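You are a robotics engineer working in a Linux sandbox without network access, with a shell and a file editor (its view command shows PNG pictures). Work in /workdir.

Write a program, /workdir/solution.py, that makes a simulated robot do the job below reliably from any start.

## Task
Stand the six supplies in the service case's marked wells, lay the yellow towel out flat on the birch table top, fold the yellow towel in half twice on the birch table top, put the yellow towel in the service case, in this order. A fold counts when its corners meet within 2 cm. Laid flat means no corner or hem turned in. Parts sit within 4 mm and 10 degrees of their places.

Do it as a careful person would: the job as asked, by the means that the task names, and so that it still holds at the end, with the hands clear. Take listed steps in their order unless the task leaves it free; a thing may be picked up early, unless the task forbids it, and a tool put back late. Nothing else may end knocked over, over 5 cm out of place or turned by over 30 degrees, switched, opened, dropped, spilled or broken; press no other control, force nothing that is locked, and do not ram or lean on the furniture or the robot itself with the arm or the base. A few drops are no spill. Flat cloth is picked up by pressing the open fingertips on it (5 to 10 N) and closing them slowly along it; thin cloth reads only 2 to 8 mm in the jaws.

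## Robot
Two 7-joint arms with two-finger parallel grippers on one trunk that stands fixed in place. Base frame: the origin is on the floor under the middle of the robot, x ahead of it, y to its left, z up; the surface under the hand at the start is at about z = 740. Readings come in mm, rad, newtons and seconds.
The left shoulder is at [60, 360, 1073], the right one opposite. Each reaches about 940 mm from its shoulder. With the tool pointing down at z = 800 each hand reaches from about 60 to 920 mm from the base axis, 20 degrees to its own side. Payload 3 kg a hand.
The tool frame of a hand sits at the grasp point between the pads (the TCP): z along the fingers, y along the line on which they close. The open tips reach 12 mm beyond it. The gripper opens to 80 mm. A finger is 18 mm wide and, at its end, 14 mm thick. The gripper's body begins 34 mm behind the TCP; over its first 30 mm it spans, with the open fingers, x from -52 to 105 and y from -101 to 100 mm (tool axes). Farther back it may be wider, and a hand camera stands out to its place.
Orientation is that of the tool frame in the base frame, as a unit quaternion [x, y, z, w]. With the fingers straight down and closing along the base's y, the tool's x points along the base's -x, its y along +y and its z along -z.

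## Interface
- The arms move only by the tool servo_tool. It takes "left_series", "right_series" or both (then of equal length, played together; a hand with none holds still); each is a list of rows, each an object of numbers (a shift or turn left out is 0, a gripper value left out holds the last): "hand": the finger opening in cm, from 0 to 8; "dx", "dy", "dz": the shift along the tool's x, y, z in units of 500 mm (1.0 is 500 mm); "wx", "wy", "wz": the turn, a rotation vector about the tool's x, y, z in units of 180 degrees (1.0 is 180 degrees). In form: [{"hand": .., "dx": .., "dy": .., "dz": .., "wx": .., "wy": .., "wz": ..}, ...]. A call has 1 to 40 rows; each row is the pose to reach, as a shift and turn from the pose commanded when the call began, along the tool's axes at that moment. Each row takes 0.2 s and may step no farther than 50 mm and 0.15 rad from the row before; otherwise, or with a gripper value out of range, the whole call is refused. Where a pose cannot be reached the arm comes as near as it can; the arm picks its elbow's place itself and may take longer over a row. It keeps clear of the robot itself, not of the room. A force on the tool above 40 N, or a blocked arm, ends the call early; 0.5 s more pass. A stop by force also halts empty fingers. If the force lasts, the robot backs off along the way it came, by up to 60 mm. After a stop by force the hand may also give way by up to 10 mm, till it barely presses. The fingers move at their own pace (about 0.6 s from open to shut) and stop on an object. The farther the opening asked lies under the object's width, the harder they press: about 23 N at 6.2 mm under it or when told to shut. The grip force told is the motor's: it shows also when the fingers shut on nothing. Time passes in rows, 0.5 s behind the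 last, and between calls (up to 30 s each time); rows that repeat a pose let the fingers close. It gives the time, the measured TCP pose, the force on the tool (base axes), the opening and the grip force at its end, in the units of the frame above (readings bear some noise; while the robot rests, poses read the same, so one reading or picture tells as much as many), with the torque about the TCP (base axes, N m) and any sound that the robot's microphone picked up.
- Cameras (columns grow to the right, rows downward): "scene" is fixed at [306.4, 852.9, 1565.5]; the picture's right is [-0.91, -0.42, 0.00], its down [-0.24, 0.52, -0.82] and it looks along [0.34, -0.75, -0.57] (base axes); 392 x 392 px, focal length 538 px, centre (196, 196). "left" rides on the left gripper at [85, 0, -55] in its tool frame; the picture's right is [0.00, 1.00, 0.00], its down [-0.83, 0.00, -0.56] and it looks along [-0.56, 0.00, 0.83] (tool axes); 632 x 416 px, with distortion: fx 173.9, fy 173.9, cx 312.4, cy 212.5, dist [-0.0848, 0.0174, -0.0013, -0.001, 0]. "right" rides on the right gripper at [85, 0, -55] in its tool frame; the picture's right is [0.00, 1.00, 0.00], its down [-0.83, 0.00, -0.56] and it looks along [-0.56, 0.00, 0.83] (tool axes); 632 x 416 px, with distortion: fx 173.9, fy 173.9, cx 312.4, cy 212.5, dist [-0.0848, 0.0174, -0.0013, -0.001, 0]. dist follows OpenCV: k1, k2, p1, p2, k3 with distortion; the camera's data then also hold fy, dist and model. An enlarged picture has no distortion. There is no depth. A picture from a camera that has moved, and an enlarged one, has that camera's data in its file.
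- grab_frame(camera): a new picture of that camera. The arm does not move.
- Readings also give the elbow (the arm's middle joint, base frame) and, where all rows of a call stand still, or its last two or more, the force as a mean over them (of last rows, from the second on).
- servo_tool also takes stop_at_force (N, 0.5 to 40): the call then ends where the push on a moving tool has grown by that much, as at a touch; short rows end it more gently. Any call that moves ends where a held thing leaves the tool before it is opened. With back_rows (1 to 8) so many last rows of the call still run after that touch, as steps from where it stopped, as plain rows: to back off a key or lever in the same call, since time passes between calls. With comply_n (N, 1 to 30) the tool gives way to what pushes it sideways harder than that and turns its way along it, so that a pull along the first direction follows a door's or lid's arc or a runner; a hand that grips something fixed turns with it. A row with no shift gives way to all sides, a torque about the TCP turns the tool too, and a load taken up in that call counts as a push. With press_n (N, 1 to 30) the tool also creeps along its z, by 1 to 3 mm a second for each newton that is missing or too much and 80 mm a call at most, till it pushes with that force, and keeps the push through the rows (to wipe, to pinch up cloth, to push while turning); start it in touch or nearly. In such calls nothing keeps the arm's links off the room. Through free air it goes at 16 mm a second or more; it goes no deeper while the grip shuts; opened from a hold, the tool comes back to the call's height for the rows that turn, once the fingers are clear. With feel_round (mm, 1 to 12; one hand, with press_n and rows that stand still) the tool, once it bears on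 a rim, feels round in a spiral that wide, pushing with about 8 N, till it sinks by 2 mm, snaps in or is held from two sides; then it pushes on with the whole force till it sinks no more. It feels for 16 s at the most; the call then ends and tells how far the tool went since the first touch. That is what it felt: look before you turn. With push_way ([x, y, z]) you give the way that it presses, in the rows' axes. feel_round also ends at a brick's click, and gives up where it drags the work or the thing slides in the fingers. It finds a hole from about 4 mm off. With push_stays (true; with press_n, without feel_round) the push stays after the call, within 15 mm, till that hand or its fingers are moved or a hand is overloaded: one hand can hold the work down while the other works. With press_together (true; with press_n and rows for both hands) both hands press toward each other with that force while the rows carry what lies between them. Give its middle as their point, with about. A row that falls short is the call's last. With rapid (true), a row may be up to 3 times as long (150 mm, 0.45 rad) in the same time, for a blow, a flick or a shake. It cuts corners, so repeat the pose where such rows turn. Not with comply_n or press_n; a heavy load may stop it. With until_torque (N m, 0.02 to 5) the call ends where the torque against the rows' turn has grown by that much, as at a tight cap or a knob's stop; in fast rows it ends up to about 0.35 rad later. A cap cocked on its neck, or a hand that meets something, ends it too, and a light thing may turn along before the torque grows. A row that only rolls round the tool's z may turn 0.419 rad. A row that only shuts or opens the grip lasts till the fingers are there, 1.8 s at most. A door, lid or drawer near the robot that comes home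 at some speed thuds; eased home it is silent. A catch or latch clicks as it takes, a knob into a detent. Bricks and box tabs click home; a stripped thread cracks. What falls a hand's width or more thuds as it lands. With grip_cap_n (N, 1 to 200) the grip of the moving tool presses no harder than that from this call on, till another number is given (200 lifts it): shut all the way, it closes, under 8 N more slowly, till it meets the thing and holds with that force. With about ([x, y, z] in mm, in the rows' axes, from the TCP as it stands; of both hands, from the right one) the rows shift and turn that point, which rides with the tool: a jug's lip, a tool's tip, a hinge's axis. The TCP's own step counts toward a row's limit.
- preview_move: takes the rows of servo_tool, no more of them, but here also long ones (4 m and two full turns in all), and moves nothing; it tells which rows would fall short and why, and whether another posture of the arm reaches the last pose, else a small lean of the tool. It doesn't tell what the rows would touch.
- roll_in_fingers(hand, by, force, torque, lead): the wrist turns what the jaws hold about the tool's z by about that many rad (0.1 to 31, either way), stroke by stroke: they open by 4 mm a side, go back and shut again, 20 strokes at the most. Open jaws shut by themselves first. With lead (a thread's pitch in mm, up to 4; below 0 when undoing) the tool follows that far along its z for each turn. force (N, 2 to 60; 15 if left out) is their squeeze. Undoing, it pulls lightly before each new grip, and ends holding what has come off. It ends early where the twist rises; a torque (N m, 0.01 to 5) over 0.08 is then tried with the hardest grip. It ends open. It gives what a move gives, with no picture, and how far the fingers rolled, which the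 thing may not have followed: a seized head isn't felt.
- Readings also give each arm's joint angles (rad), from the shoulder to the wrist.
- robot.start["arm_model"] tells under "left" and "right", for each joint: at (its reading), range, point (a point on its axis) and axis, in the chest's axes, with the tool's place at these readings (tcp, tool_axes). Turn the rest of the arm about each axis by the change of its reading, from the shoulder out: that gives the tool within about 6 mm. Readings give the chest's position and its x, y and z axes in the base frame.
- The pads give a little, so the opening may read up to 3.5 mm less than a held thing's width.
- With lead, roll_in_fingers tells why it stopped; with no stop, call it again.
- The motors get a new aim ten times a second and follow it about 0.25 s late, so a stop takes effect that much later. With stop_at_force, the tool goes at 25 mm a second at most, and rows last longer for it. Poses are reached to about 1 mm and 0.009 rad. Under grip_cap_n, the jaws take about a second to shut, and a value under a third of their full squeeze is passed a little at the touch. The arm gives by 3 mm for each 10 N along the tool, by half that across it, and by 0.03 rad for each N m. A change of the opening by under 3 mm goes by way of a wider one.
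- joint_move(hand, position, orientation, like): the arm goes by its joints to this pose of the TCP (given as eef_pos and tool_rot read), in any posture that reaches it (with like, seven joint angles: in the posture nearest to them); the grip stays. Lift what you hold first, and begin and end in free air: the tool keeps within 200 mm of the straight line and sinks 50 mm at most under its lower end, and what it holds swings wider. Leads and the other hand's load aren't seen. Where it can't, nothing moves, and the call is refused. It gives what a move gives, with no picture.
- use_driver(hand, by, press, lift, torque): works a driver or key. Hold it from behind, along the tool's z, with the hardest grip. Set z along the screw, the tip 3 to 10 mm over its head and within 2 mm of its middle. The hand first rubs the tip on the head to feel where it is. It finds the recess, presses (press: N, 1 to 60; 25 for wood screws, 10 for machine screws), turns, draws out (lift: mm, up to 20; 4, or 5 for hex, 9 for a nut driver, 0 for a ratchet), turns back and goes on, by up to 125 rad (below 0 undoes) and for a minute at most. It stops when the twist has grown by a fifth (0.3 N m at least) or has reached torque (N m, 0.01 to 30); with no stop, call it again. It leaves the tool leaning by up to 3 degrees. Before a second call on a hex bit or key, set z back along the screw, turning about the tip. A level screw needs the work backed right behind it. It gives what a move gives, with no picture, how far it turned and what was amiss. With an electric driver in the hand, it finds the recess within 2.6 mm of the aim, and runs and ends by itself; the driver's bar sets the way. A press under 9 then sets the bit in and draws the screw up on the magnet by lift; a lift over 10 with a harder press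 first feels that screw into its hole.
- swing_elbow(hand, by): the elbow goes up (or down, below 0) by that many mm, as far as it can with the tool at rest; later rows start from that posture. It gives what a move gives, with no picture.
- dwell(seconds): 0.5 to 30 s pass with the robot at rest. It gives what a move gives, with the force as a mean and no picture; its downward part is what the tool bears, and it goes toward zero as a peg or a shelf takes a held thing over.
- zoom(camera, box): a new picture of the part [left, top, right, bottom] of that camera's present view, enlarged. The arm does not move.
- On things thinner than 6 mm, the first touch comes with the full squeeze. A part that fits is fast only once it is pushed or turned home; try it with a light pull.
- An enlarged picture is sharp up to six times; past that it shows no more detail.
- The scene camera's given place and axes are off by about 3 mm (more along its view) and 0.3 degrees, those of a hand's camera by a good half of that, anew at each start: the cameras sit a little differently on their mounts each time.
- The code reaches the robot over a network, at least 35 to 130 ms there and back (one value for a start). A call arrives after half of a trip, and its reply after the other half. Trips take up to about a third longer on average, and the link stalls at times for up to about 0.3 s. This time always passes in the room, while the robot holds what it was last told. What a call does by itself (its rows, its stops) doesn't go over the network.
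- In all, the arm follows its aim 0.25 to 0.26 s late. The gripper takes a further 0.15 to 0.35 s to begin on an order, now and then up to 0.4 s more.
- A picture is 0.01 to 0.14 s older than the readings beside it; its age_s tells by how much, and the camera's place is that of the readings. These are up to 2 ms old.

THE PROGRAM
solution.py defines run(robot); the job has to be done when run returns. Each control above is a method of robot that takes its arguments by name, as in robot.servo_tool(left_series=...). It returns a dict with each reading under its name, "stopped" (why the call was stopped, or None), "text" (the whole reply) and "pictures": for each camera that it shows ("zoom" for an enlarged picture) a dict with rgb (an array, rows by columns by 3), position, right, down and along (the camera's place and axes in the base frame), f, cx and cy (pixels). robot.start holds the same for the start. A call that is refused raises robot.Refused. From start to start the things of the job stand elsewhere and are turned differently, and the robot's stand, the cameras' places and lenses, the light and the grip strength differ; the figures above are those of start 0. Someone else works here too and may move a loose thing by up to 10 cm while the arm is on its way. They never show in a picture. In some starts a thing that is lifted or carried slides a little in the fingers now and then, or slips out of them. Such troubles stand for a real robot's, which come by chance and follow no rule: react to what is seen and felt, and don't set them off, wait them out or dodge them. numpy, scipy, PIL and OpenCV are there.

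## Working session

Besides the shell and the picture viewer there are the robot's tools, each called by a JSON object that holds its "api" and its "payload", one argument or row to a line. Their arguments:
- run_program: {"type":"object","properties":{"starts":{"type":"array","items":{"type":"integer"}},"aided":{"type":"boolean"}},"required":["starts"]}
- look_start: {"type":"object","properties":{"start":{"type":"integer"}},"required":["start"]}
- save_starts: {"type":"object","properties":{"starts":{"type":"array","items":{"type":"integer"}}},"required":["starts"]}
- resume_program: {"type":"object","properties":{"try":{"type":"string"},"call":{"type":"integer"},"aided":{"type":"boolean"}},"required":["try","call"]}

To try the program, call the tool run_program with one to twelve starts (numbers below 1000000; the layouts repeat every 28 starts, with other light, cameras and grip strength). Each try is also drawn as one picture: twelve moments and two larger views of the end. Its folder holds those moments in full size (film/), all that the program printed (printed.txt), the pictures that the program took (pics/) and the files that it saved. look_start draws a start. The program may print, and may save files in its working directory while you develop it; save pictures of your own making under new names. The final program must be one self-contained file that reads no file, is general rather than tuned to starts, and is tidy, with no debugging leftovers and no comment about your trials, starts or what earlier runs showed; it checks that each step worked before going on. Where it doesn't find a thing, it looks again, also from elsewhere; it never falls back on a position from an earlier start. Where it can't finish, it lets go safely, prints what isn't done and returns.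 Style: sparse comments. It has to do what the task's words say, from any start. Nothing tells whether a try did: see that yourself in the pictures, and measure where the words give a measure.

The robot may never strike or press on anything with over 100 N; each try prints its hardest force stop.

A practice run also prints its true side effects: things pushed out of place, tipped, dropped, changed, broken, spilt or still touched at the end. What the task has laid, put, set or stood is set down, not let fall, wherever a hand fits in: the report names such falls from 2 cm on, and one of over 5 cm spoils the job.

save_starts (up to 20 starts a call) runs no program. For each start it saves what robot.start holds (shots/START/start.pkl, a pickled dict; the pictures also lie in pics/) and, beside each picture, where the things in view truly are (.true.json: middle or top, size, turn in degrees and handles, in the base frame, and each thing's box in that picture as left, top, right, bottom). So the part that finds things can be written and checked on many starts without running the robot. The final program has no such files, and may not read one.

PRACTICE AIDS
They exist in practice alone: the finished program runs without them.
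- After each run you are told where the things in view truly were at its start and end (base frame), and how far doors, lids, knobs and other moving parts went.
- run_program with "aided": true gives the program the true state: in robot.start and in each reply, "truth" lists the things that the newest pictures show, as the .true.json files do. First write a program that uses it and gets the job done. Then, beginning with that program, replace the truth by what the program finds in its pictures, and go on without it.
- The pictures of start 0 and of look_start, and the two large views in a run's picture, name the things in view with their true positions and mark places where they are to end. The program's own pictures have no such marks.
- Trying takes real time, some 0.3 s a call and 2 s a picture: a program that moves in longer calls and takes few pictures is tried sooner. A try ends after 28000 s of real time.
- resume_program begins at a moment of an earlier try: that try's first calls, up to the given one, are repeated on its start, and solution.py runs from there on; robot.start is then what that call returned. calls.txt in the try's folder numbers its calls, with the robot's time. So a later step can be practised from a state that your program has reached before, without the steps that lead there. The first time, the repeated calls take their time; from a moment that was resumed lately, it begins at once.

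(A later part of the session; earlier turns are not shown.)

```bash
cd /workdir && cat src/g_fold.py src/h_main.py
```

```text
def strip(outline):
    """The middle of the halved towel, the heading from its hems to its fold, and its width."""
    spine, hems = outline.side(vec(1, 0)).tip, outline.side(vec(-1, 0)).tip
    return (spine + hems) / 2, heading(spine - hems), norm(spine - hems)


class Folder(Towel):
    def straddle(self, poses):
        """Brings the open hands down to their poses, one after the other."""
        for hand in sorted(HANDS, key=lambda h: poses[h][0][0] + 40 * SIDE[h]):
            p, r, gap = poses[hand]
            if norm(self.rig.at(hand) - p) > 70:
                self.hover(hand, p + 60 * UP + 25 * r[:, 0], r, gap)
                self.rig.move(hand, p + 45 * UP, r, gap)
            self.rig.move(hand, p, r, gap, step=20)
        return all(norm(self.rig.at(h) - poses[h][0]) < 5 for h in HANDS)

    def comb(self, end, y, leans=(0, 0)):
        """Lifts the ridge and draws the hanging halves in over the table's edge, so that their hems trail."""
        centre, half, turn = self.span()

        def pose(x, z, tilt=0):
            return bar(vec(self.edge + x, y), CLOTH + z, half, 0, tilt, leans=leans)

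        log(' grip', [self.rig.gap(h) for h in HANDS], wrists(self.rig)); rel(self.rig)
        self.where = vec(self.edge + end - 55, y)
        return (self.holds() and self.both(bar(centre, CLOTH + 190, half, turn, leans=leans), step=20)
                and self.both(bar(vec(self.edge + 160, centre[1]), CLOTH + 190, half, leans=leans), pose(160, 190),
                              pose(-26, 180, -28), step=25, turn=0.1, hold=5)
                and self.both(pose(-26, 76, -28), pose(84, 36, -15), pose(end, 6), step=12) and self.holds())

    def halve(self, outline):
        """Pinches up both ends of the middle line and lets the halves hang from it."""
        rig, sides = self.rig, {h: outline.side(vec(0, SIDE[h])) for h in HANDS}
        if not self.straddle({h: (vec(s.tip + 16 * s.inward, CLOTH + 6), ori(heading(s.inward)), 48) for h, s in sides.items()}):
            return False
        for force in (6, 7, 9):
            empty = [h for h in HANDS if not self.grips(h)]
            if empty and all(self.descend(h, vec(rig.aim[h][0][:2], CLOTH), rig.aim[h][1], 48) for h in empty if force > 6):
                self.pinch(empty, 48, force)
        if not self.comb(172, 0):
            return False
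        return self.both(*[{h: (rig.aim[h][0] + by, None, 22) for h in HANDS}
                           for by in ((0, 0, 0), (0, 0, 0), (34, 0, 3), (34, 0, 60))], step=10)

    def line_up(self, outline, place, line):
        """Slides the folded towel there under the open fingertips, and turns its fold to face this heading."""
        rig = self.rig
        rig.park("left")
        self.hover("right", vec(outline.middle, CLOTH + 40), ori(heading(-outline.side(vec(1, 0)).inward)), 80)
        rig.move("right", vec(outline.middle, CLOTH + 6), step=15)
        if self.bear(right=5):
            rig.move("right", vec(place, rig.aim["right"][0][2]), ori(line), step=6, turn=0.03)
        self.where = rig.at("right")[:2]

    def gather(self, last, **forces):
        """Slides the cloth under the fingertips till the opening is this."""
        rig = self.rig
        for ease in np.linspace(1, 0.6, 8):
            count = max(int(abs(rig.gap(h) - last) / 3.9) for h in forces) + 1
            if self.bear(**{h: force * ease for h, force in forces.items()}):
                gaps = {h: vec(np.linspace(rig.gap(h), last, count)[1:], last, last) for h in forces}
                if not rig.play({h: [(*rig.aim[h], gap) for gap in gaps[h]] for h in forces}):
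                    return True
        return False

    def recess(self, hems, line):
        """How far the table shows behind the line of the hems, each millimetre up to 40 mm either side of their middle."""
        view = self.eyes.look("right", vec(hems, TABLE), 70)
        cloth = view.read(np.float32(yellow(view)), lifted(Frame(hems, line)(grid(vec(15, 0), 40, 1)), TABLE)) > 0.5
        log('  notch', *(cloth.argmax(0)[16:65:6] - 25))
        return cloth.argmax(0) - 25

    def ruck(self, hems, line):
        """The fingertips slide in between the two hems and arch the lower one, which would otherwise stay lying."""
        rig, level = self.rig, 3.2
        rig.park("left")
        self.hover("right", vec(hems, CLOTH + 24), ori(line), 45)
        for _ in range(4):
            start = vec(hems - 17 * toward(line), CLOTH + 2)
            rig.path({"right": [(start + 20 * UP, ori(line), 45), (start, None, None)]}, step=7)
            self.bear(right=3)
            rig.settle("right", vec(start[:2], rig.at("right")[2] + level), ori(line))
            log('  level', rig.at('right')[2])
            rig.shift("right", vec(16.5 * toward(line), 0), step=2, hold=1)
            too_low = self.recess(hems, line)[22:59].mean() > 6.5
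            if not too_low:
                self.gather(29, right=6)
            rig.shift("right", 22 * UP, step=4, hold=2)
            bare = self.recess(hems, line)
            if not too_low and bare[34:47].max() > np.median(bare) + 5:
                return True
            hems, level = hems + np.clip(np.median(bare), 0, 8) * toward(line), level + (1.2 if too_low else -0.6)
        return False

    def take_ridge(self, middle, line, width):
        """Pinches up both ends of the middle line, and lets it down again if the lower hem has not come along."""
        def pose(z, *gaps):
            poses = bar(middle, CLOTH + z, width / 2 - 14, line - 90, leans=(7, 6))
            return {h: (*poses[h][:2], gap) for h, gap in itertools.zip_longest(HANDS, gaps)}

        rig, hems = self.rig, middle - width / 2 * toward(line)
        arch = 12 if self.ruck(hems, line) else 30
        if not self.straddle(pose(5, 45, 33)):
            return False
        rel(rig, wrists(rig)); closeup(rig)
        if self.gather(16, left=4.5, right=7):
            rel(rig); closeup(rig)
            rig.go({h: (rig.aim[h][0] + 0.25 * rig.force(h)[2] * UP, None, 0) for h in HANDS}, hold=5)
            closeup(rig)
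            self.both(pose(30), step=4, hold=3)
            log(' ridge', [rig.gap(h) for h in HANDS]); rel(rig)
            if all(1.5 < rig.gap(h) < 11 for h in HANDS) and self.recess(hems, line)[30:51].max() > arch:
                return True
        self.both(pose(3), pose(3, 14, 14), step=3, hold=3)
        self.gather(48, left=4.5, right=7)
        return False

    def pull_flat(self, middle, line):
        """Slides the strip's halves apart, which takes the ridge out again."""
        start, end = (bar(middle, CLOTH + 5, half, line, gap=80) for half in (120, 136))
        self.release(48)
        if self.straddle(start) and self.bear(left=5, right=5):
            self.rig.go({h: (vec(p[:2], self.rig.aim[h][0][2]), None, None) for h, (p, _, _) in end.items()}, step=2, hold=2)

    def quarter(self, outline):
        for _ in range(6):
            middle, line, width = strip(outline)
            # At this slant the wrists stay clear of each other.
            place, slant = vec(self.edge + 130, 65), 20
            log('  strip', (middle - place).round(1), round(line, 1))
            if norm(middle - place) > 25 or abs(line - slant) > 8:
                self.line_up(outline, place, slant)
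            elif self.take_ridge(middle, line, width):
                return self.comb(200, 45, (8, 2))
            else:
                self.pull_flat(middle, line)
            self.release(24)
            outline = self.overview()
            if not self.folded(outline, 317, 14, 0.92):
                break
        return False

    def take_folded(self, outline, depth):
        """Where both folds meet, one fingertip pins the cloth; the other, flush with the table, pushes all layers up to it."""
        rig, spine = self.rig, outline.side(vec(1, 0))
        line = heading(spine.inward)
        tip, r = spine.tip + (spine.worth / 2 - 17) * toward(line - 90), ori(line + 90, 0, -2.8)
        sweep = [(vec(tip + (depth - gap / 2) * spine.inward, CLOTH + 6), r, gap) for gap in np.arange(0, depth + 13, 3.6)[::-1]]
        rig.park("right")
        self.hover("left", sweep[0][0] + 50 * UP, *sweep[0][1:])
        rig.move("left", *sweep[0], step=15)
        if not self.bear(left=6):
            return False
        sunk = (rig.aim["left"][0] - sweep[0][0])[2]
        stopped = rig.play({"left": [(p + sunk * UP, r, gap) for p, r, gap in sweep + sweep[-1:] * 3]})
        state(self.rig, ' taken', 'left'); closeup(self.rig, ['left'])
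        return not stopped and 2.5 < rig.gap("left") < 20

    def draw_in(self):
        """Draws the towel slantwise over the case's near wall, which keeps it square, and lets its corner down."""
        rig, way, line = self.rig, [], self.case.yaw + 23
        leans = [ori(line - 90, lean) for lean in (-16, -8, 0, 10, 20)]
        r = next((r for r in leans if in_reach("left", vec(self.case(50, 12), RIM), r)), leans[-1])
        for back, z in ((222, 58), (135, 58), (65, 50), (0, 24)):
            p = vec(self.case(50, 12) - back * toward(line), FLOOR + z)
            while clearance(p, r, 26, self.obstacles) < 5:
                p += UP
            way.append((p, r, None))
        self.where = self.case(0, -43)
        if not rig.path({"left": way}, step=8):
            state(rig, ' in', 'left')
            rig.play({"left": [(p + (gap / 2 - 4) * vec(toward(line), 0), r, gap) for gap in (8, 12, 16, 20, 24, 24, 24)]})

    def folded(self, outline, length, slack, fill):
        """Layers that do not meet make the outline too large or leave gaps at its corners."""
        size, lenience = outline.size(), ramp(self.rig.lateness(), 0.6, 0.9)
        log(' folded?', size.round(1), round(outline.area / size.prod(), 3), pairs(self.rig))
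        return (abs(size - [159, length]) < slack + 4 * lenience).all() and outline.area > (fill - 0.03 * lenience) * size.prod()

    def fold(self, layered):
        """Spreads the towel and folds it twice; False if a fold went wrong."""
        outline = self.spread(layered)
        self.tail = vec(-1.5, -1.5)
        for step, length, slack, fill in ((self.halve, 317, 12, 0.93), (self.quarter, 159, 9, 0.94)):
            done = step(outline)
            self.release(24)
            outline = self.overview()
            if not (self.folded(outline, length, slack, fill) and done):
                return False
        return True

    def pack(self):
        place = self.case(-220, -138)
        for depth in (42, 42, 42, 45, 48, 52, 56):
            outline = self.overview()
            local = self.case.local(outline.points)
            if not self.folded(outline, 159, 14, 0.885):
                break
            if local[:, 0].max() > -104:
                return abs(local - [0, -43]).max() < 113
            if norm(outline.middle - place) > 14:
                self.line_up(outline, place, self.case.yaw)
            elif self.take_folded(outline, depth):
                self.draw_in()
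            self.release(24)
        return False

def calibrate(rig, eyes):
    waiting = HANDS
    for x, y in ((350, 200), (380, 130), (350, 330), (420, 450)):
        spots = {h: vec(x, y * SIDE[h], TABLE + 110) for h in waiting}
        rig.path({h: rig.arc(h, p, ori(0, -10), 80) + [(p, None, None)] for h, p in spots.items()})
        waiting = [h for h in waiting if not eyes.calibrate(h)]
        if not waiting:
            break


def clear_hands(rig):
    """Sets down what a hand still holds, then takes both hands out of the way."""
    for hand in HANDS:
        if rig.gap(hand) > 0.7 and rig.squeeze(hand) > 5:
            rig.move(hand, vec(rig.at(hand)[:2], CLOTH + 10), step=5, stop_at_force=4)
            rig.move(hand, gap=rig.gap(hand) + 12)
    for hand in HANDS:
        rig.park(hand)


def run(robot):
    rig = Rig(robot)
    eyes = Eyes(rig)
    undone = ["standing the supplies in their wells", "laying the towel flat, folding it twice and putting it in the case"]
    try:
        calibrate(rig, eyes)
        supplies = Supplies(rig, eyes)
        supplies.locate_case()
        supplies.stow()
        del undone[0]
        towel = Folder(rig, eyes, supplies.case, supplies.obstacles(None))
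        for attempt in range(6):
            if towel.fold(layered=attempt > 0):
                supplies.stow()
                towel.case, towel.obstacles = supplies.case, supplies.obstacles(None)
                if towel.pack():
                    break
        else:
            raise Failed("the towel did not stay neatly folded")
        print("Done: the supplies stand in their wells and the folded towel lies in the case.")
    except (Failed, robot.Refused) as trouble:
        print(f"Not done: {'; '.join(undone)} ({trouble}).")
    clear_hands(rig)
```

```bash
cd /workdir; cat src/a_motion.py src/e_outline.py src/dbg.py; cat src/e20.py src/e11.py src/e36.py; cat w.sh f.sh
```

```text
"""Packs the service case: six supplies into their wells, then the towel, spread out and folded twice."""
import itertools
from collections import namedtuple

import cv2
import numpy as np
from scipy import ndimage, optimize
from scipy.spatial.transform import Rotation as Rot

HANDS = ("left", "right")
OTHER = {"left": "right", "right": "left"}
SIDE = {"left": 1.0, "right": -1.0}
SHOULDER = {h: np.array([60.0, 360.0 * SIDE[h], 1073.0]) for h in HANDS}
UP = np.array([0.0, 0.0, 1.0])
FLIP = np.diag([-1.0, 1.0, -1.0])
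TABLE = 740.0
TIP = 12.3
CRUISE = TABLE + 215
ALLOTTED = 2400


class Failed(Exception):
    pass


def vec(*parts):
    return np.hstack(parts).astype(float)


def norm(v):
    return np.linalg.norm(v, axis=-1)


def unit(v):
    v = np.asarray(v, float)
    return v / np.maximum(norm(v), 1e-9)[..., None]


def heading(v):
    return float(np.degrees(np.arctan2(v[1], v[0])))


def toward(deg):
    return np.array([np.cos(np.radians(deg)), np.sin(np.radians(deg))])


def wrap(deg, period=360.0):
    return (deg + period / 2) % period - period / 2


def ori(yaw=0.0, pitch=0.0, roll=0.0):
    """Tool axes: fingers down, leaning by pitch toward the heading yaw; the camera is behind them."""
    return Rot.from_euler("ZYX", [yaw, -pitch, roll], degrees=True).as_matrix() @ FLIP


def angles(r):
    return Rot.from_matrix(r @ FLIP).as_euler("ZYX", degrees=True) * [1, -1, 1]


def wrist_turn(hand, p, yaw):
    """The last joint's angle for a hand at p; it works from about -200 to 110 degrees."""
    return wrap(SIDE[hand] * (yaw - heading(p[:2] - SHOULDER[hand][:2])) + 45) - 45


def stretch(hand, p, r):
    """Distance from shoulder to wrist; the straight arm measures 719 mm."""
    flange = p - 207 * r[:, 2] - SHOULDER[hand]
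    return norm(flange - 88 * unit(flange - (flange @ r[:, 2]) * r[:, 2]))


def in_reach(hand, p, r):
    near = norm(p[:2] - SHOULDER[hand][:2])
    return near > 200 and 215 < stretch(hand, p, r) < 707 and -198 < wrist_turn(hand, p, angles(r)[0]) < 108


def turn_between(a, b):
    return Rot.from_matrix(a.T @ b).as_rotvec()


def blend(a, b, t):
    return a[0] + t * (b[0] - a[0]), a[1] @ Rot.from_rotvec(t * turn_between(a[1], b[1])).as_matrix()


class Rig:
    """Moves to poses given in the base frame, on top of the robot's relative rows."""

    def __init__(self, robot):
        self.robot = robot
        self.last = robot.start
        self.aim = {h: self.pose(h) for h in HANDS}

    def pose(self, hand):
        return vec(self.last[hand + "_eef_pos"]), Rot.from_quat(self.last[hand + "_tool_rot"]).as_matrix()

    def at(self, hand):
        return self.pose(hand)[0]

    def gap(self, hand):
        return self.last[hand + "_finger_gap"]

    def lateness(self):
        """The share of the allotted time that has passed."""
        return self.last["time_s"] / ALLOTTED

    def squeeze(self, hand):
        return self.last[hand + "_grasp_force"]

    def joints(self, hand):
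        return vec(self.last[hand + "_joint angles"])

    def force(self, hand):
        return vec(self.last.get(hand + "_mean force") or self.last[hand + "_wrist_force"])

    def rows(self, hand, track):
        p0, r0 = self.aim[hand]
        rows = []
        for p, r, gap in track:
            step = vec(r0.T @ (p - p0) / 500, turn_between(r0, r) / np.pi)
            rows.append(dict(zip(("dx", "dy", "dz", "wx", "wy", "wz"), map(float, step))))
            if gap is not None:
                rows[-1]["hand"] = float(np.clip(gap / 10, 0, 8))
        return rows

    def play(self, tracks, **options):
        """Runs lists of (position, axes, opening); returns why they stopped early, or None."""
        count = max(len(t) for t in tracks.values())
        for first in range(0, count, 40):
            part = {h: t[first:first + 40] for h, t in tracks.items()}
            self.last = self.robot.servo_tool(**{h + "_series": self.rows(h, t) for h, t in part.items()}, **options)
            stopped = self.last["stopped"]
            for hand, track in part.items():
                self.follow(hand, track[-1][:2], bool(stopped) or "press_n" in options or "comply_n" in options)
            if stopped:
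                return stopped
            if any(norm(self.aim[h][0] - t[-1][0]) > 9 or norm(turn_between(self.aim[h][1], t[-1][1])) > 0.019
                   for h, t in part.items()):
                break
        return None

    def follow(self, hand, aim, lost):
        p, r = self.pose(hand)
        p = p - 0.25 * UP * self.force(hand)[2] * (abs(self.force(hand)[2]) > 2.5)
        off, twist = norm(p - aim[0]), norm(turn_between(aim[1], r))
        shift = 1.0 if lost or off > 3 else 0.25
        self.aim[hand] = (aim[0] + shift * (p - aim[0]), blend(aim, (p, r), 1.0 if twist > 0.02 else 0.2)[1])

    def path(self, ways, step=40.0, turn=0.13, hold=0, **options):
        """Moves the hands together through their waypoints (position, axes, opening); None keeps a value."""
        now = {h: self.aim[h] for h in ways}
        tracks = {h: [] for h in ways}
        for k in range(max(len(w) for w in ways.values())):
            goals = {}
            for hand, way in ways.items():
                p, r, gap = way[min(k, len(way) - 1)]
                goals[hand] = (now[hand][0] if p is None else vec(p), now[hand][1] if r is None else r, gap)
            count = int(np.ceil(max(max(norm(g[0] - now[h][0]) / step, norm(turn_between(now[h][1], g[1])) / turn, 1)
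                                    for h, g in goals.items())))
            for hand, goal in goals.items():
                tracks[hand] += [(*blend(now[hand], goal, (i + 1) / count), goal[2]) for i in range(count)]
                now[hand] = goal[:2]
        return self.play({h: t + t[-1:] * hold for h, t in tracks.items()}, **options)

    def go(self, goals, **options):
        return self.path({h: [g] for h, g in goals.items()}, **options)

    def move(self, hand, p=None, r=None, gap=None, **options):
        return self.go({hand: (p, r, gap)}, **options)

    def shift(self, hand, by, **options):
        return self.move(hand, self.aim[hand][0] + by, **options)

    def settle(self, hand, p, r):
        """Takes out what is left of the pose error."""
        for _ in range(3):
            if norm(self.at(hand) - p) < 0.4 and norm(turn_between(self.pose(hand)[1], r)) < 0.006:
                break
            self.aim[hand] = self.pose(hand)
            self.move(hand, p, r)

    def arc(self, hand, p, r, gap=None, height=CRUISE):
        """Waypoints that rise, swing about the shoulder with the wrist turning the way it can, and end above p."""
        def polar(q, axes):
            reach, (yaw, pitch, roll) = q[:2] - SHOULDER[hand][:2], angles(axes)
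            return vec(norm(reach), heading(reach), max(q[2], height), wrist_turn(hand, q, yaw), pitch, roll)

        way = []
        for far, bearing, z, turn, pitch, roll in np.linspace(polar(*self.aim[hand]), polar(vec(p), r), 4):
            q = vec(SHOULDER[hand][:2] + far * toward(bearing), z)
            way.append((q, ori(bearing + SIDE[hand] * turn, pitch, roll), gap if way else None))
        return way

    def travel(self, hand, p, r, gap=None, height=CRUISE, **options):
        for swivel in (1.2, 0):
            way = self.arc(hand, p, r, gap, height)
            stopped = self.path({hand: way}, **options)
            if not stopped and (norm(self.at(hand) - way[-1][0]) > 8 or (abs(self.joints(hand)[[2, 4]]) > [swivel, 1.6]).any()):
                self.untangle(hand, *way[-1][:2])
            if not stopped and norm(self.aim[hand][0] - p) > 2:
                stopped = self.move(hand, p, r, gap, **options)
            if stopped or abs(self.joints(hand)[2]) < 1.7:
                break
            log('  flipped', hand, wrists(self))
        return stopped

    def untangle(self, hand, p, r):
        """Goes to a pose by the joints, into the plain elbow-up posture."""
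        like = [-SIDE[hand] * np.radians(heading(p - SHOULDER[hand])), 0.3, 0, 1.7, 0, 1.1,
                np.radians(wrist_turn(hand, p, angles(r)[0]))]
        try:
            self.last = self.robot.joint_move(hand=hand, position=p.tolist(), like=[float(a) for a in like],
                                              orientation=Rot.from_matrix(r).as_quat().tolist())
        except self.robot.Refused:
            return
        self.aim[hand] = self.pose(hand)

    def park(self, hand):
        p = vec(400, 560 * SIDE[hand], TABLE + 300)
        if norm(self.at(hand) - p) > 30:
            self.travel(hand, p, ori(), 80)

    def wait(self, seconds):
        self.last = self.robot.dwell(seconds=seconds)

TOWEL = 313.0
Hold = namedtuple("Hold", "tip inward worth")


def yellow(view):
    return view.tint[..., 1] - view.tint[..., 0] > 0.55


class Outline:
    """The rim of the largest yellow patch as it lies on the table: counter-clockwise, a point each millimetre."""

    def __init__(self, view, z=TABLE + 2):
        rims = cv2.findContours(np.uint8(yellow(view)), cv2.RETR_EXTERNAL, cv2.CHAIN_APPROX_NONE)[0]
        pixels = max(rims, key=cv2.contourArea, default=np.zeros((1, 1, 2)))[:, 0]
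        self.whole = pixels.min() > 0 and (pixels.max(0) + 1 < view.rgb.shape[1::-1]).all()
        rim = view.on_plane(ndimage.gaussian_filter1d(np.float32(pixels), 0.8, 0, mode="wrap"), z)[:, :2]
        run = np.cumsum(norm(rim - np.roll(rim, 1, 0)))
        self.points = np.column_stack([np.interp(np.arange(max(run[-1], 1)), run, c) for c in rim.T])
        self.area = cv2.contourArea(np.float32(self.points))
        self.middle = (self.points.min(0) + self.points.max(0)) / 2
        self.radius = abs(self.points - self.middle).max()

    def bend(self, span):
        """The rim's turn at each point in degrees, between chords of that length."""
        p = self.points @ [1, 1j]
        return np.degrees(np.angle((np.roll(p, -span) - p) * np.conj(p - np.roll(p, span))))

    def corners(self):
        """Points that jut out; a true corner is sharp and keeps its right angle, where a fold is rounded."""
        fine, middle, wide = (self.bend(span) for span in (4, 12, 35))
        peaks = np.flatnonzero((middle > 20) & (middle == ndimage.maximum_filter1d(middle, 25, mode="wrap")))
        sharp = ndimage.maximum_filter1d(fine, 5, mode="wrap")
        worth = ramp(sharp, 25, 65) * ramp(abs(middle - 90), 50, 15) * ramp(abs(wide - 92), 60, 18)
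        along = unit(np.roll(self.points, -35, 0) - np.roll(self.points, 35, 0))
        return [Hold(self.points[k], vec(-along[k, 1], along[k, 0]), worth[k]) for k in peaks]

    def farthest(self, outward):
        reach = self.points @ outward
        return Hold(self.points[reach > reach.max() - 1.5].mean(0) + 0.7 * outward, -outward, 1.0)

    def point(self, outward):
        """The corner that juts out farthest this way."""
        tip = self.farthest(outward).tip
        return Hold(tip, unit(self.points[norm(self.points - tip) < 55].mean(0) - tip), 1.0)

    def hem(self, tip, way):
        """The rim's direction from a corner, on the side that leads most nearly this way."""
        rim = np.roll(self.points, -norm(self.points - tip).argmin(), 0)
        along = max(unit(rim[[55, -55]] - rim[[8, -8]]), key=lambda chord: chord @ way)
        return along if along @ way > 0.8 else way

    def polygon(self):
        """Indices of the three or four rim points that span the most area, counter-clockwise."""
        marks = np.unique((self.points @ toward(np.arange(0, 360, 15))).argmax(0))
        best = np.array(max(itertools.combinations(marks, min(4, len(marks))),
                            key=lambda four: cv2.contourArea(np.float32(self.points[list(four)]))))
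        sides = unit(np.roll(self.points[best], -1, 0) - self.points[best])
        return best[(sides * np.roll(sides, 1, 0)).sum(1) < 0.85]

    def vertices(self):
        """The polygon's points; their worth tells how well the rim there shows a flat, square corner."""
        marks, near, wide = self.polygon(), ndimage.maximum_filter1d(self.bend(12), 7, mode="wrap"), self.bend(35)
        tips = self.points[marks]
        inward = unit(unit(np.roll(tips, 1, 0) - tips) + unit(np.roll(tips, -1, 0) - tips))
        worth = 1 - np.maximum(abs(near[marks] - 86) / 44, abs(wide[marks] - 88) / 32)
        return [Hold(*parts) for parts in zip(tips, inward, worth)]

    def dents(self):
        """Where a side falls back from the line between its corners."""
        marks = self.polygon()
        for first, last in zip(marks, np.roll(marks, -1)):
            side = np.roll(self.points, -first, 0)[:(last - first) % len(self.points)]
            inward = toward(heading(side[-1] - side[0]) + 90)
            depth = (side - side[0]) @ inward
            if depth.max() > 15:
                yield Hold(side[depth.argmax()], inward, 0.0)

    def narrowest(self, depth):
        """The shortest line that runs this far behind a side."""
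        marks = self.polygon()
        return norm(np.roll(self.points, depth, 0)[marks] - np.roll(self.points, -depth, 0)[np.roll(marks, -1)]).min()

    def size(self):
        """Width and length of the smallest rectangle around it."""
        return np.sort(cv2.minAreaRect(np.float32(self.points))[1])

    def side(self, outward):
        """The middle of the side that faces this way."""
        tips = self.points[self.polygon()]
        along = max(unit(np.roll(tips, -1, 0) - tips), key=lambda a: vec(a[1], -a[0]) @ outward)
        inward = vec(-along[1], along[0])
        band = self.points[self.points @ inward < (self.points @ inward).min() + 35]
        run = band @ along
        half = (run.min() + run.max()) / 2
        return Hold(half * along + (band[abs(run - half) < 30] @ inward).mean() * inward, inward, np.ptp(run))



import time, pickle
_log = open('log.txt', 'w')
def log(*a): print(*a, file=_log, flush=True)
def thing(rep, name):
    for t in rep.get('truth', []):
        if t['name'] == name: return t
def brief(g, h):
    r = g.last
    return f"t={r['time_s']} p={r[h+'_eef_pos']} F={g.force(h)} gap={r[h+'_finger_gap']} gf={r[h+'_grasp_force']} {(r['stopped'] or '')[:90]}"
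def tws(g):
    t = thing(g.last, 'yellow towel')
    return t and f"own={[[int(a) for a in k] for k in t['own_corners']]} open={t['lies_open']} top={t['top_z']} " + str({k: v for k, v in t.items() if k not in ('name', 'centre', 'corners', 'own_corners', 'lies_open', 'top_z')} or '')
def own(g): return np.array(thing(g.last, 'yellow towel')['own_corners'])
LIMIT = [1e9]
class Spy:
    def __init__(s, robot):
        s._r = robot; s.start = robot.start; s.Refused = robot.Refused; s.n = 0; s.zooms = 0; s.all = {t['name']: t for t in robot.start.get('truth') or [] if 'centre' in t}; s.truth = robot.start.get('truth')
    def true(s, sup):
        return s.all.get({'air duster': 'air duster can', 'screen cleaner': 'screen cleaner bottle', 'swab tube': 'foam swab tube', 'thermal paste': 'thermal paste jar', 'fan oil': 'fan oil bottle', 'solder tube': 'solder coil tube'}[sup.name])
    def err(s, sup, p):
        t = s.true(sup)
        return None if t is None or p is None else (p[:2] - t['centre'][:2]).round(1).tolist()
    def __getattr__(s, name):
        f = getattr(s._r, name)
        def call(**kw):
            try: rep = f(**kw)
            except s._r.Refused as e:
                log('   REFUSED', name, e); raise
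            if rep.get('time_s', 0) > LIMIT[0]: raise SystemError('limit')
            s.n += 1; s.zooms += name == 'zoom'
            s.truth = rep.get('truth') or s.truth
            for t in rep.get('truth') or []:
                if 'centre' in t: s.all[t['name']] = t
            if name not in ('zoom', 'grab_frame', 'preview_move'):
                extra = [l for l in rep['text'].split('\n') if l and not l.startswith(('left_', 'right_', 'chest', 'time_s', 'left joints', 'right joints', 'stops so far', 'hardest press'))]
                if extra: log(f'   [{s.n}]', ' | '.join(extra)[:330])
            return rep
        return call
def proj(c, P):
    Q = (np.atleast_2d(P) - c['position']) @ np.array([c['right'], c['down'], c['along']]).T
    x, y = Q[:, 0] / Q[:, 2], Q[:, 1] / Q[:, 2]
    return np.c_[x * c['f'] + c['cx'], y * c['f'] + c['cy']]
def peek(g, h, P, yaw=0, pitch=0, dist=170, half=45):
    R = ori(yaw, pitch)
    p = vec(P) - dist * R @ [-0.563, 0, 0.826] - R @ [85, 0, -55]
    g.move(h, p, R, 80)
    g.robot.zoom(camera=h, box=[int(312 - 1.5 * half), 212 - half, int(312 + 1.5 * half), 212 + half])
def inhand(g, h, s):
    t = g.robot.true(s); p, r = g.pose(h); d = vec(t['centre']) - p; y = angles(r)[0]
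    log('    inhand', round(d[:2] @ toward(y), 1), round(d[:2] @ toward(y + 90), 1), round(d[2], 1), 'tilt', t['tilt'], 'gap', g.gap(h))
def towel_truth(g): return g.robot.all['yellow towel']
def own(g): return np.array(towel_truth(g)['own_corners'])
def off(g, p):
    d = norm(own(g)[:, :2] - p[:2]); return f'c{d.argmin()}:{d.min():.0f}'
def tws(g):
    t = towel_truth(g)
    return f"own={[[int(a) for a in k] for k in t['own_corners']]} open={t['lies_open']} top={t['top_z']} ".replace(', ', ',') + str({k: v for k, v in t.items() if k not in ('name', 'centre', 'corners', 'own_corners', 'lies_open', 'top_z', 'box')} or '')
_notes = []
def note(g, o):
    _notes.append((g.robot.zooms, o.points, towel_truth(g))); pickle.dump(_notes, open('notes.pkl', 'wb'))
    log(f'view[{g.robot.n}] t={g.last["time_s"]} area={o.area / TOWEL ** 2:.3f}', tws(g))
def begin(robot):
    robot = Spy(robot)
    g = Rig(robot); e = Eyes(g)
    g.path({h: g.arc(h, vec(350, 200 * SIDE[h], 850), ori(0, -10), 80) + [(vec(350, 200 * SIDE[h], 850), None, None)] for h in HANDS})
    for h in HANDS: e.calibrate(h)
    return robot, g, e
def case_truth(robot):
    t = [t for t in robot.start['truth'] if t['name'] == 'service case']
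    return next((u['centre'] for u in t if 'centre' in u), None) or vec(t[0]['top'])[:2] + [0, 43]
def guarded(f, *a):
    import traceback
    try: return f(*a)
    except Exception: log(traceback.format_exc()[-260:])
def rel(g, tag=''):
    l, r = g.at('left'), g.at('right'); m = (l + r) / 2; u = unit(vec((l - r)[:2], 0)); K = own(g)
    Q = (K - m) @ np.array([np.cross(u, UP), u, UP]).T
    log('   rel' + tag, str(Q.round().astype(int).tolist()).replace(' ', ''), pairs(g))
def pairs(g):
    K = own(g); return 'pairs=' + str([int(round(norm(K[a] - K[b]))) for a, b in ((0, 1), (2, 3), (1, 2), (0, 3), (0, 2), (1, 3))]).replace(' ', '')
def resume(robot):
    robot = Spy(robot); pics = {}
    for c in ('left', 'right', 'scene'):
        rep = robot.grab_frame(camera=c); pics.update(rep['pictures'])
    robot.start = dict(robot.dwell(seconds=0.5), pictures=pics, truth=rep['truth'])
    g = Rig(robot); e = Eyes(g)
    key = tuple(round(float(a)) for a in pics['scene']['position'])
    if key in CAL:
        for h, v in zip(HANDS, CAL[key]): e.offset[h], e.cast[h] = vec(v[:3]), vec(v[3:])
    else: log('no calibration', key)
    return robot, g, e, Frame(case_truth(robot), 0)
def closeup(g, hands=('right',)):
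    for h in hands: g.robot.zoom(camera=h, box=[212, 195, 412, 330])
def folder(robot):
    robot, g, e, case = resume(robot)
    global table_edge
    table_edge = lambda eyes: case(-385, 0)[0]
    T = Folder(g, e, case, bench_points(case)); T.where = own(g)[:, :2].mean(0)
    return g, e, case, T
def state(g, tag, h): log(tag, g.at(h).round(), g.gap(h), str(own(g).astype(int).tolist()).replace(' ', ''), pairs(g))
def housed(case): return np.vstack([bench_points(case)] + [supply_points(s, vec(case(s.well), FLOOR), UP) for s in SUPPLIES])
def wrists(g): return str([[int(a) for a in np.degrees(g.joints(h)[[2, 4, 5]])] for h in HANDS]).replace(' ', '')
_run = run
def run(robot):
    robot = Spy(robot); LIMIT[0] = 1200; guarded(_run, robot); log('END', robot.n)
def run(robot):
    robot, g, e = begin(robot)
    case = Frame(case_truth(robot), 0)
    T = Folder(g, e, case, housed(case)); LIMIT[0] = 950
    try:
        if T.fold(False) and T.pack(): log('PACKED', g.last['time_s'])
        T.spread(True); log('FLAT', g.last['time_s'])
    except (Failed, SystemError) as f: log(f)
def run(robot):
    g, e, case, T = folder(robot); T.obstacles = housed(case); T.where = vec(towel_truth(g)['centre'][:2])
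    tr = T.take_ridge; n = []
    def once(*a):
        n.append(0)
        if len(n) > 1: raise Failed('two')
        return tr(*a)
    T.take_ridge = once
    def go():
        o = T.overview(); T.folded(o, 317, 12, .93)
        done = T.quarter(o); T.release(24); T.folded(T.overview(), 159, 12, .93)
    guarded(go)
python3 wl.py $@ | sed 's/worth //; s/[()]//g; s/, / /g; s/folded? //; s/grip [^ ]* [^ ]* //; s/ \[H H\]//g; s/\(taken\| in\) \[[^]]*\] \([0-9.]*\) [^ ]*/\1 \2/g; s/row [0-9]* row [0-9]*: //g; s/ at its end 1 is at the shoulder//g' | cut -c1-300
cat runs/$1_*/log.txt | sed 's/the force on the tool.*//; s/open=.*//; s/hand out of reach, approached as far as the arm can//; s/ //g' | cut -c1-130 | tr '\n' ' '; echo
```

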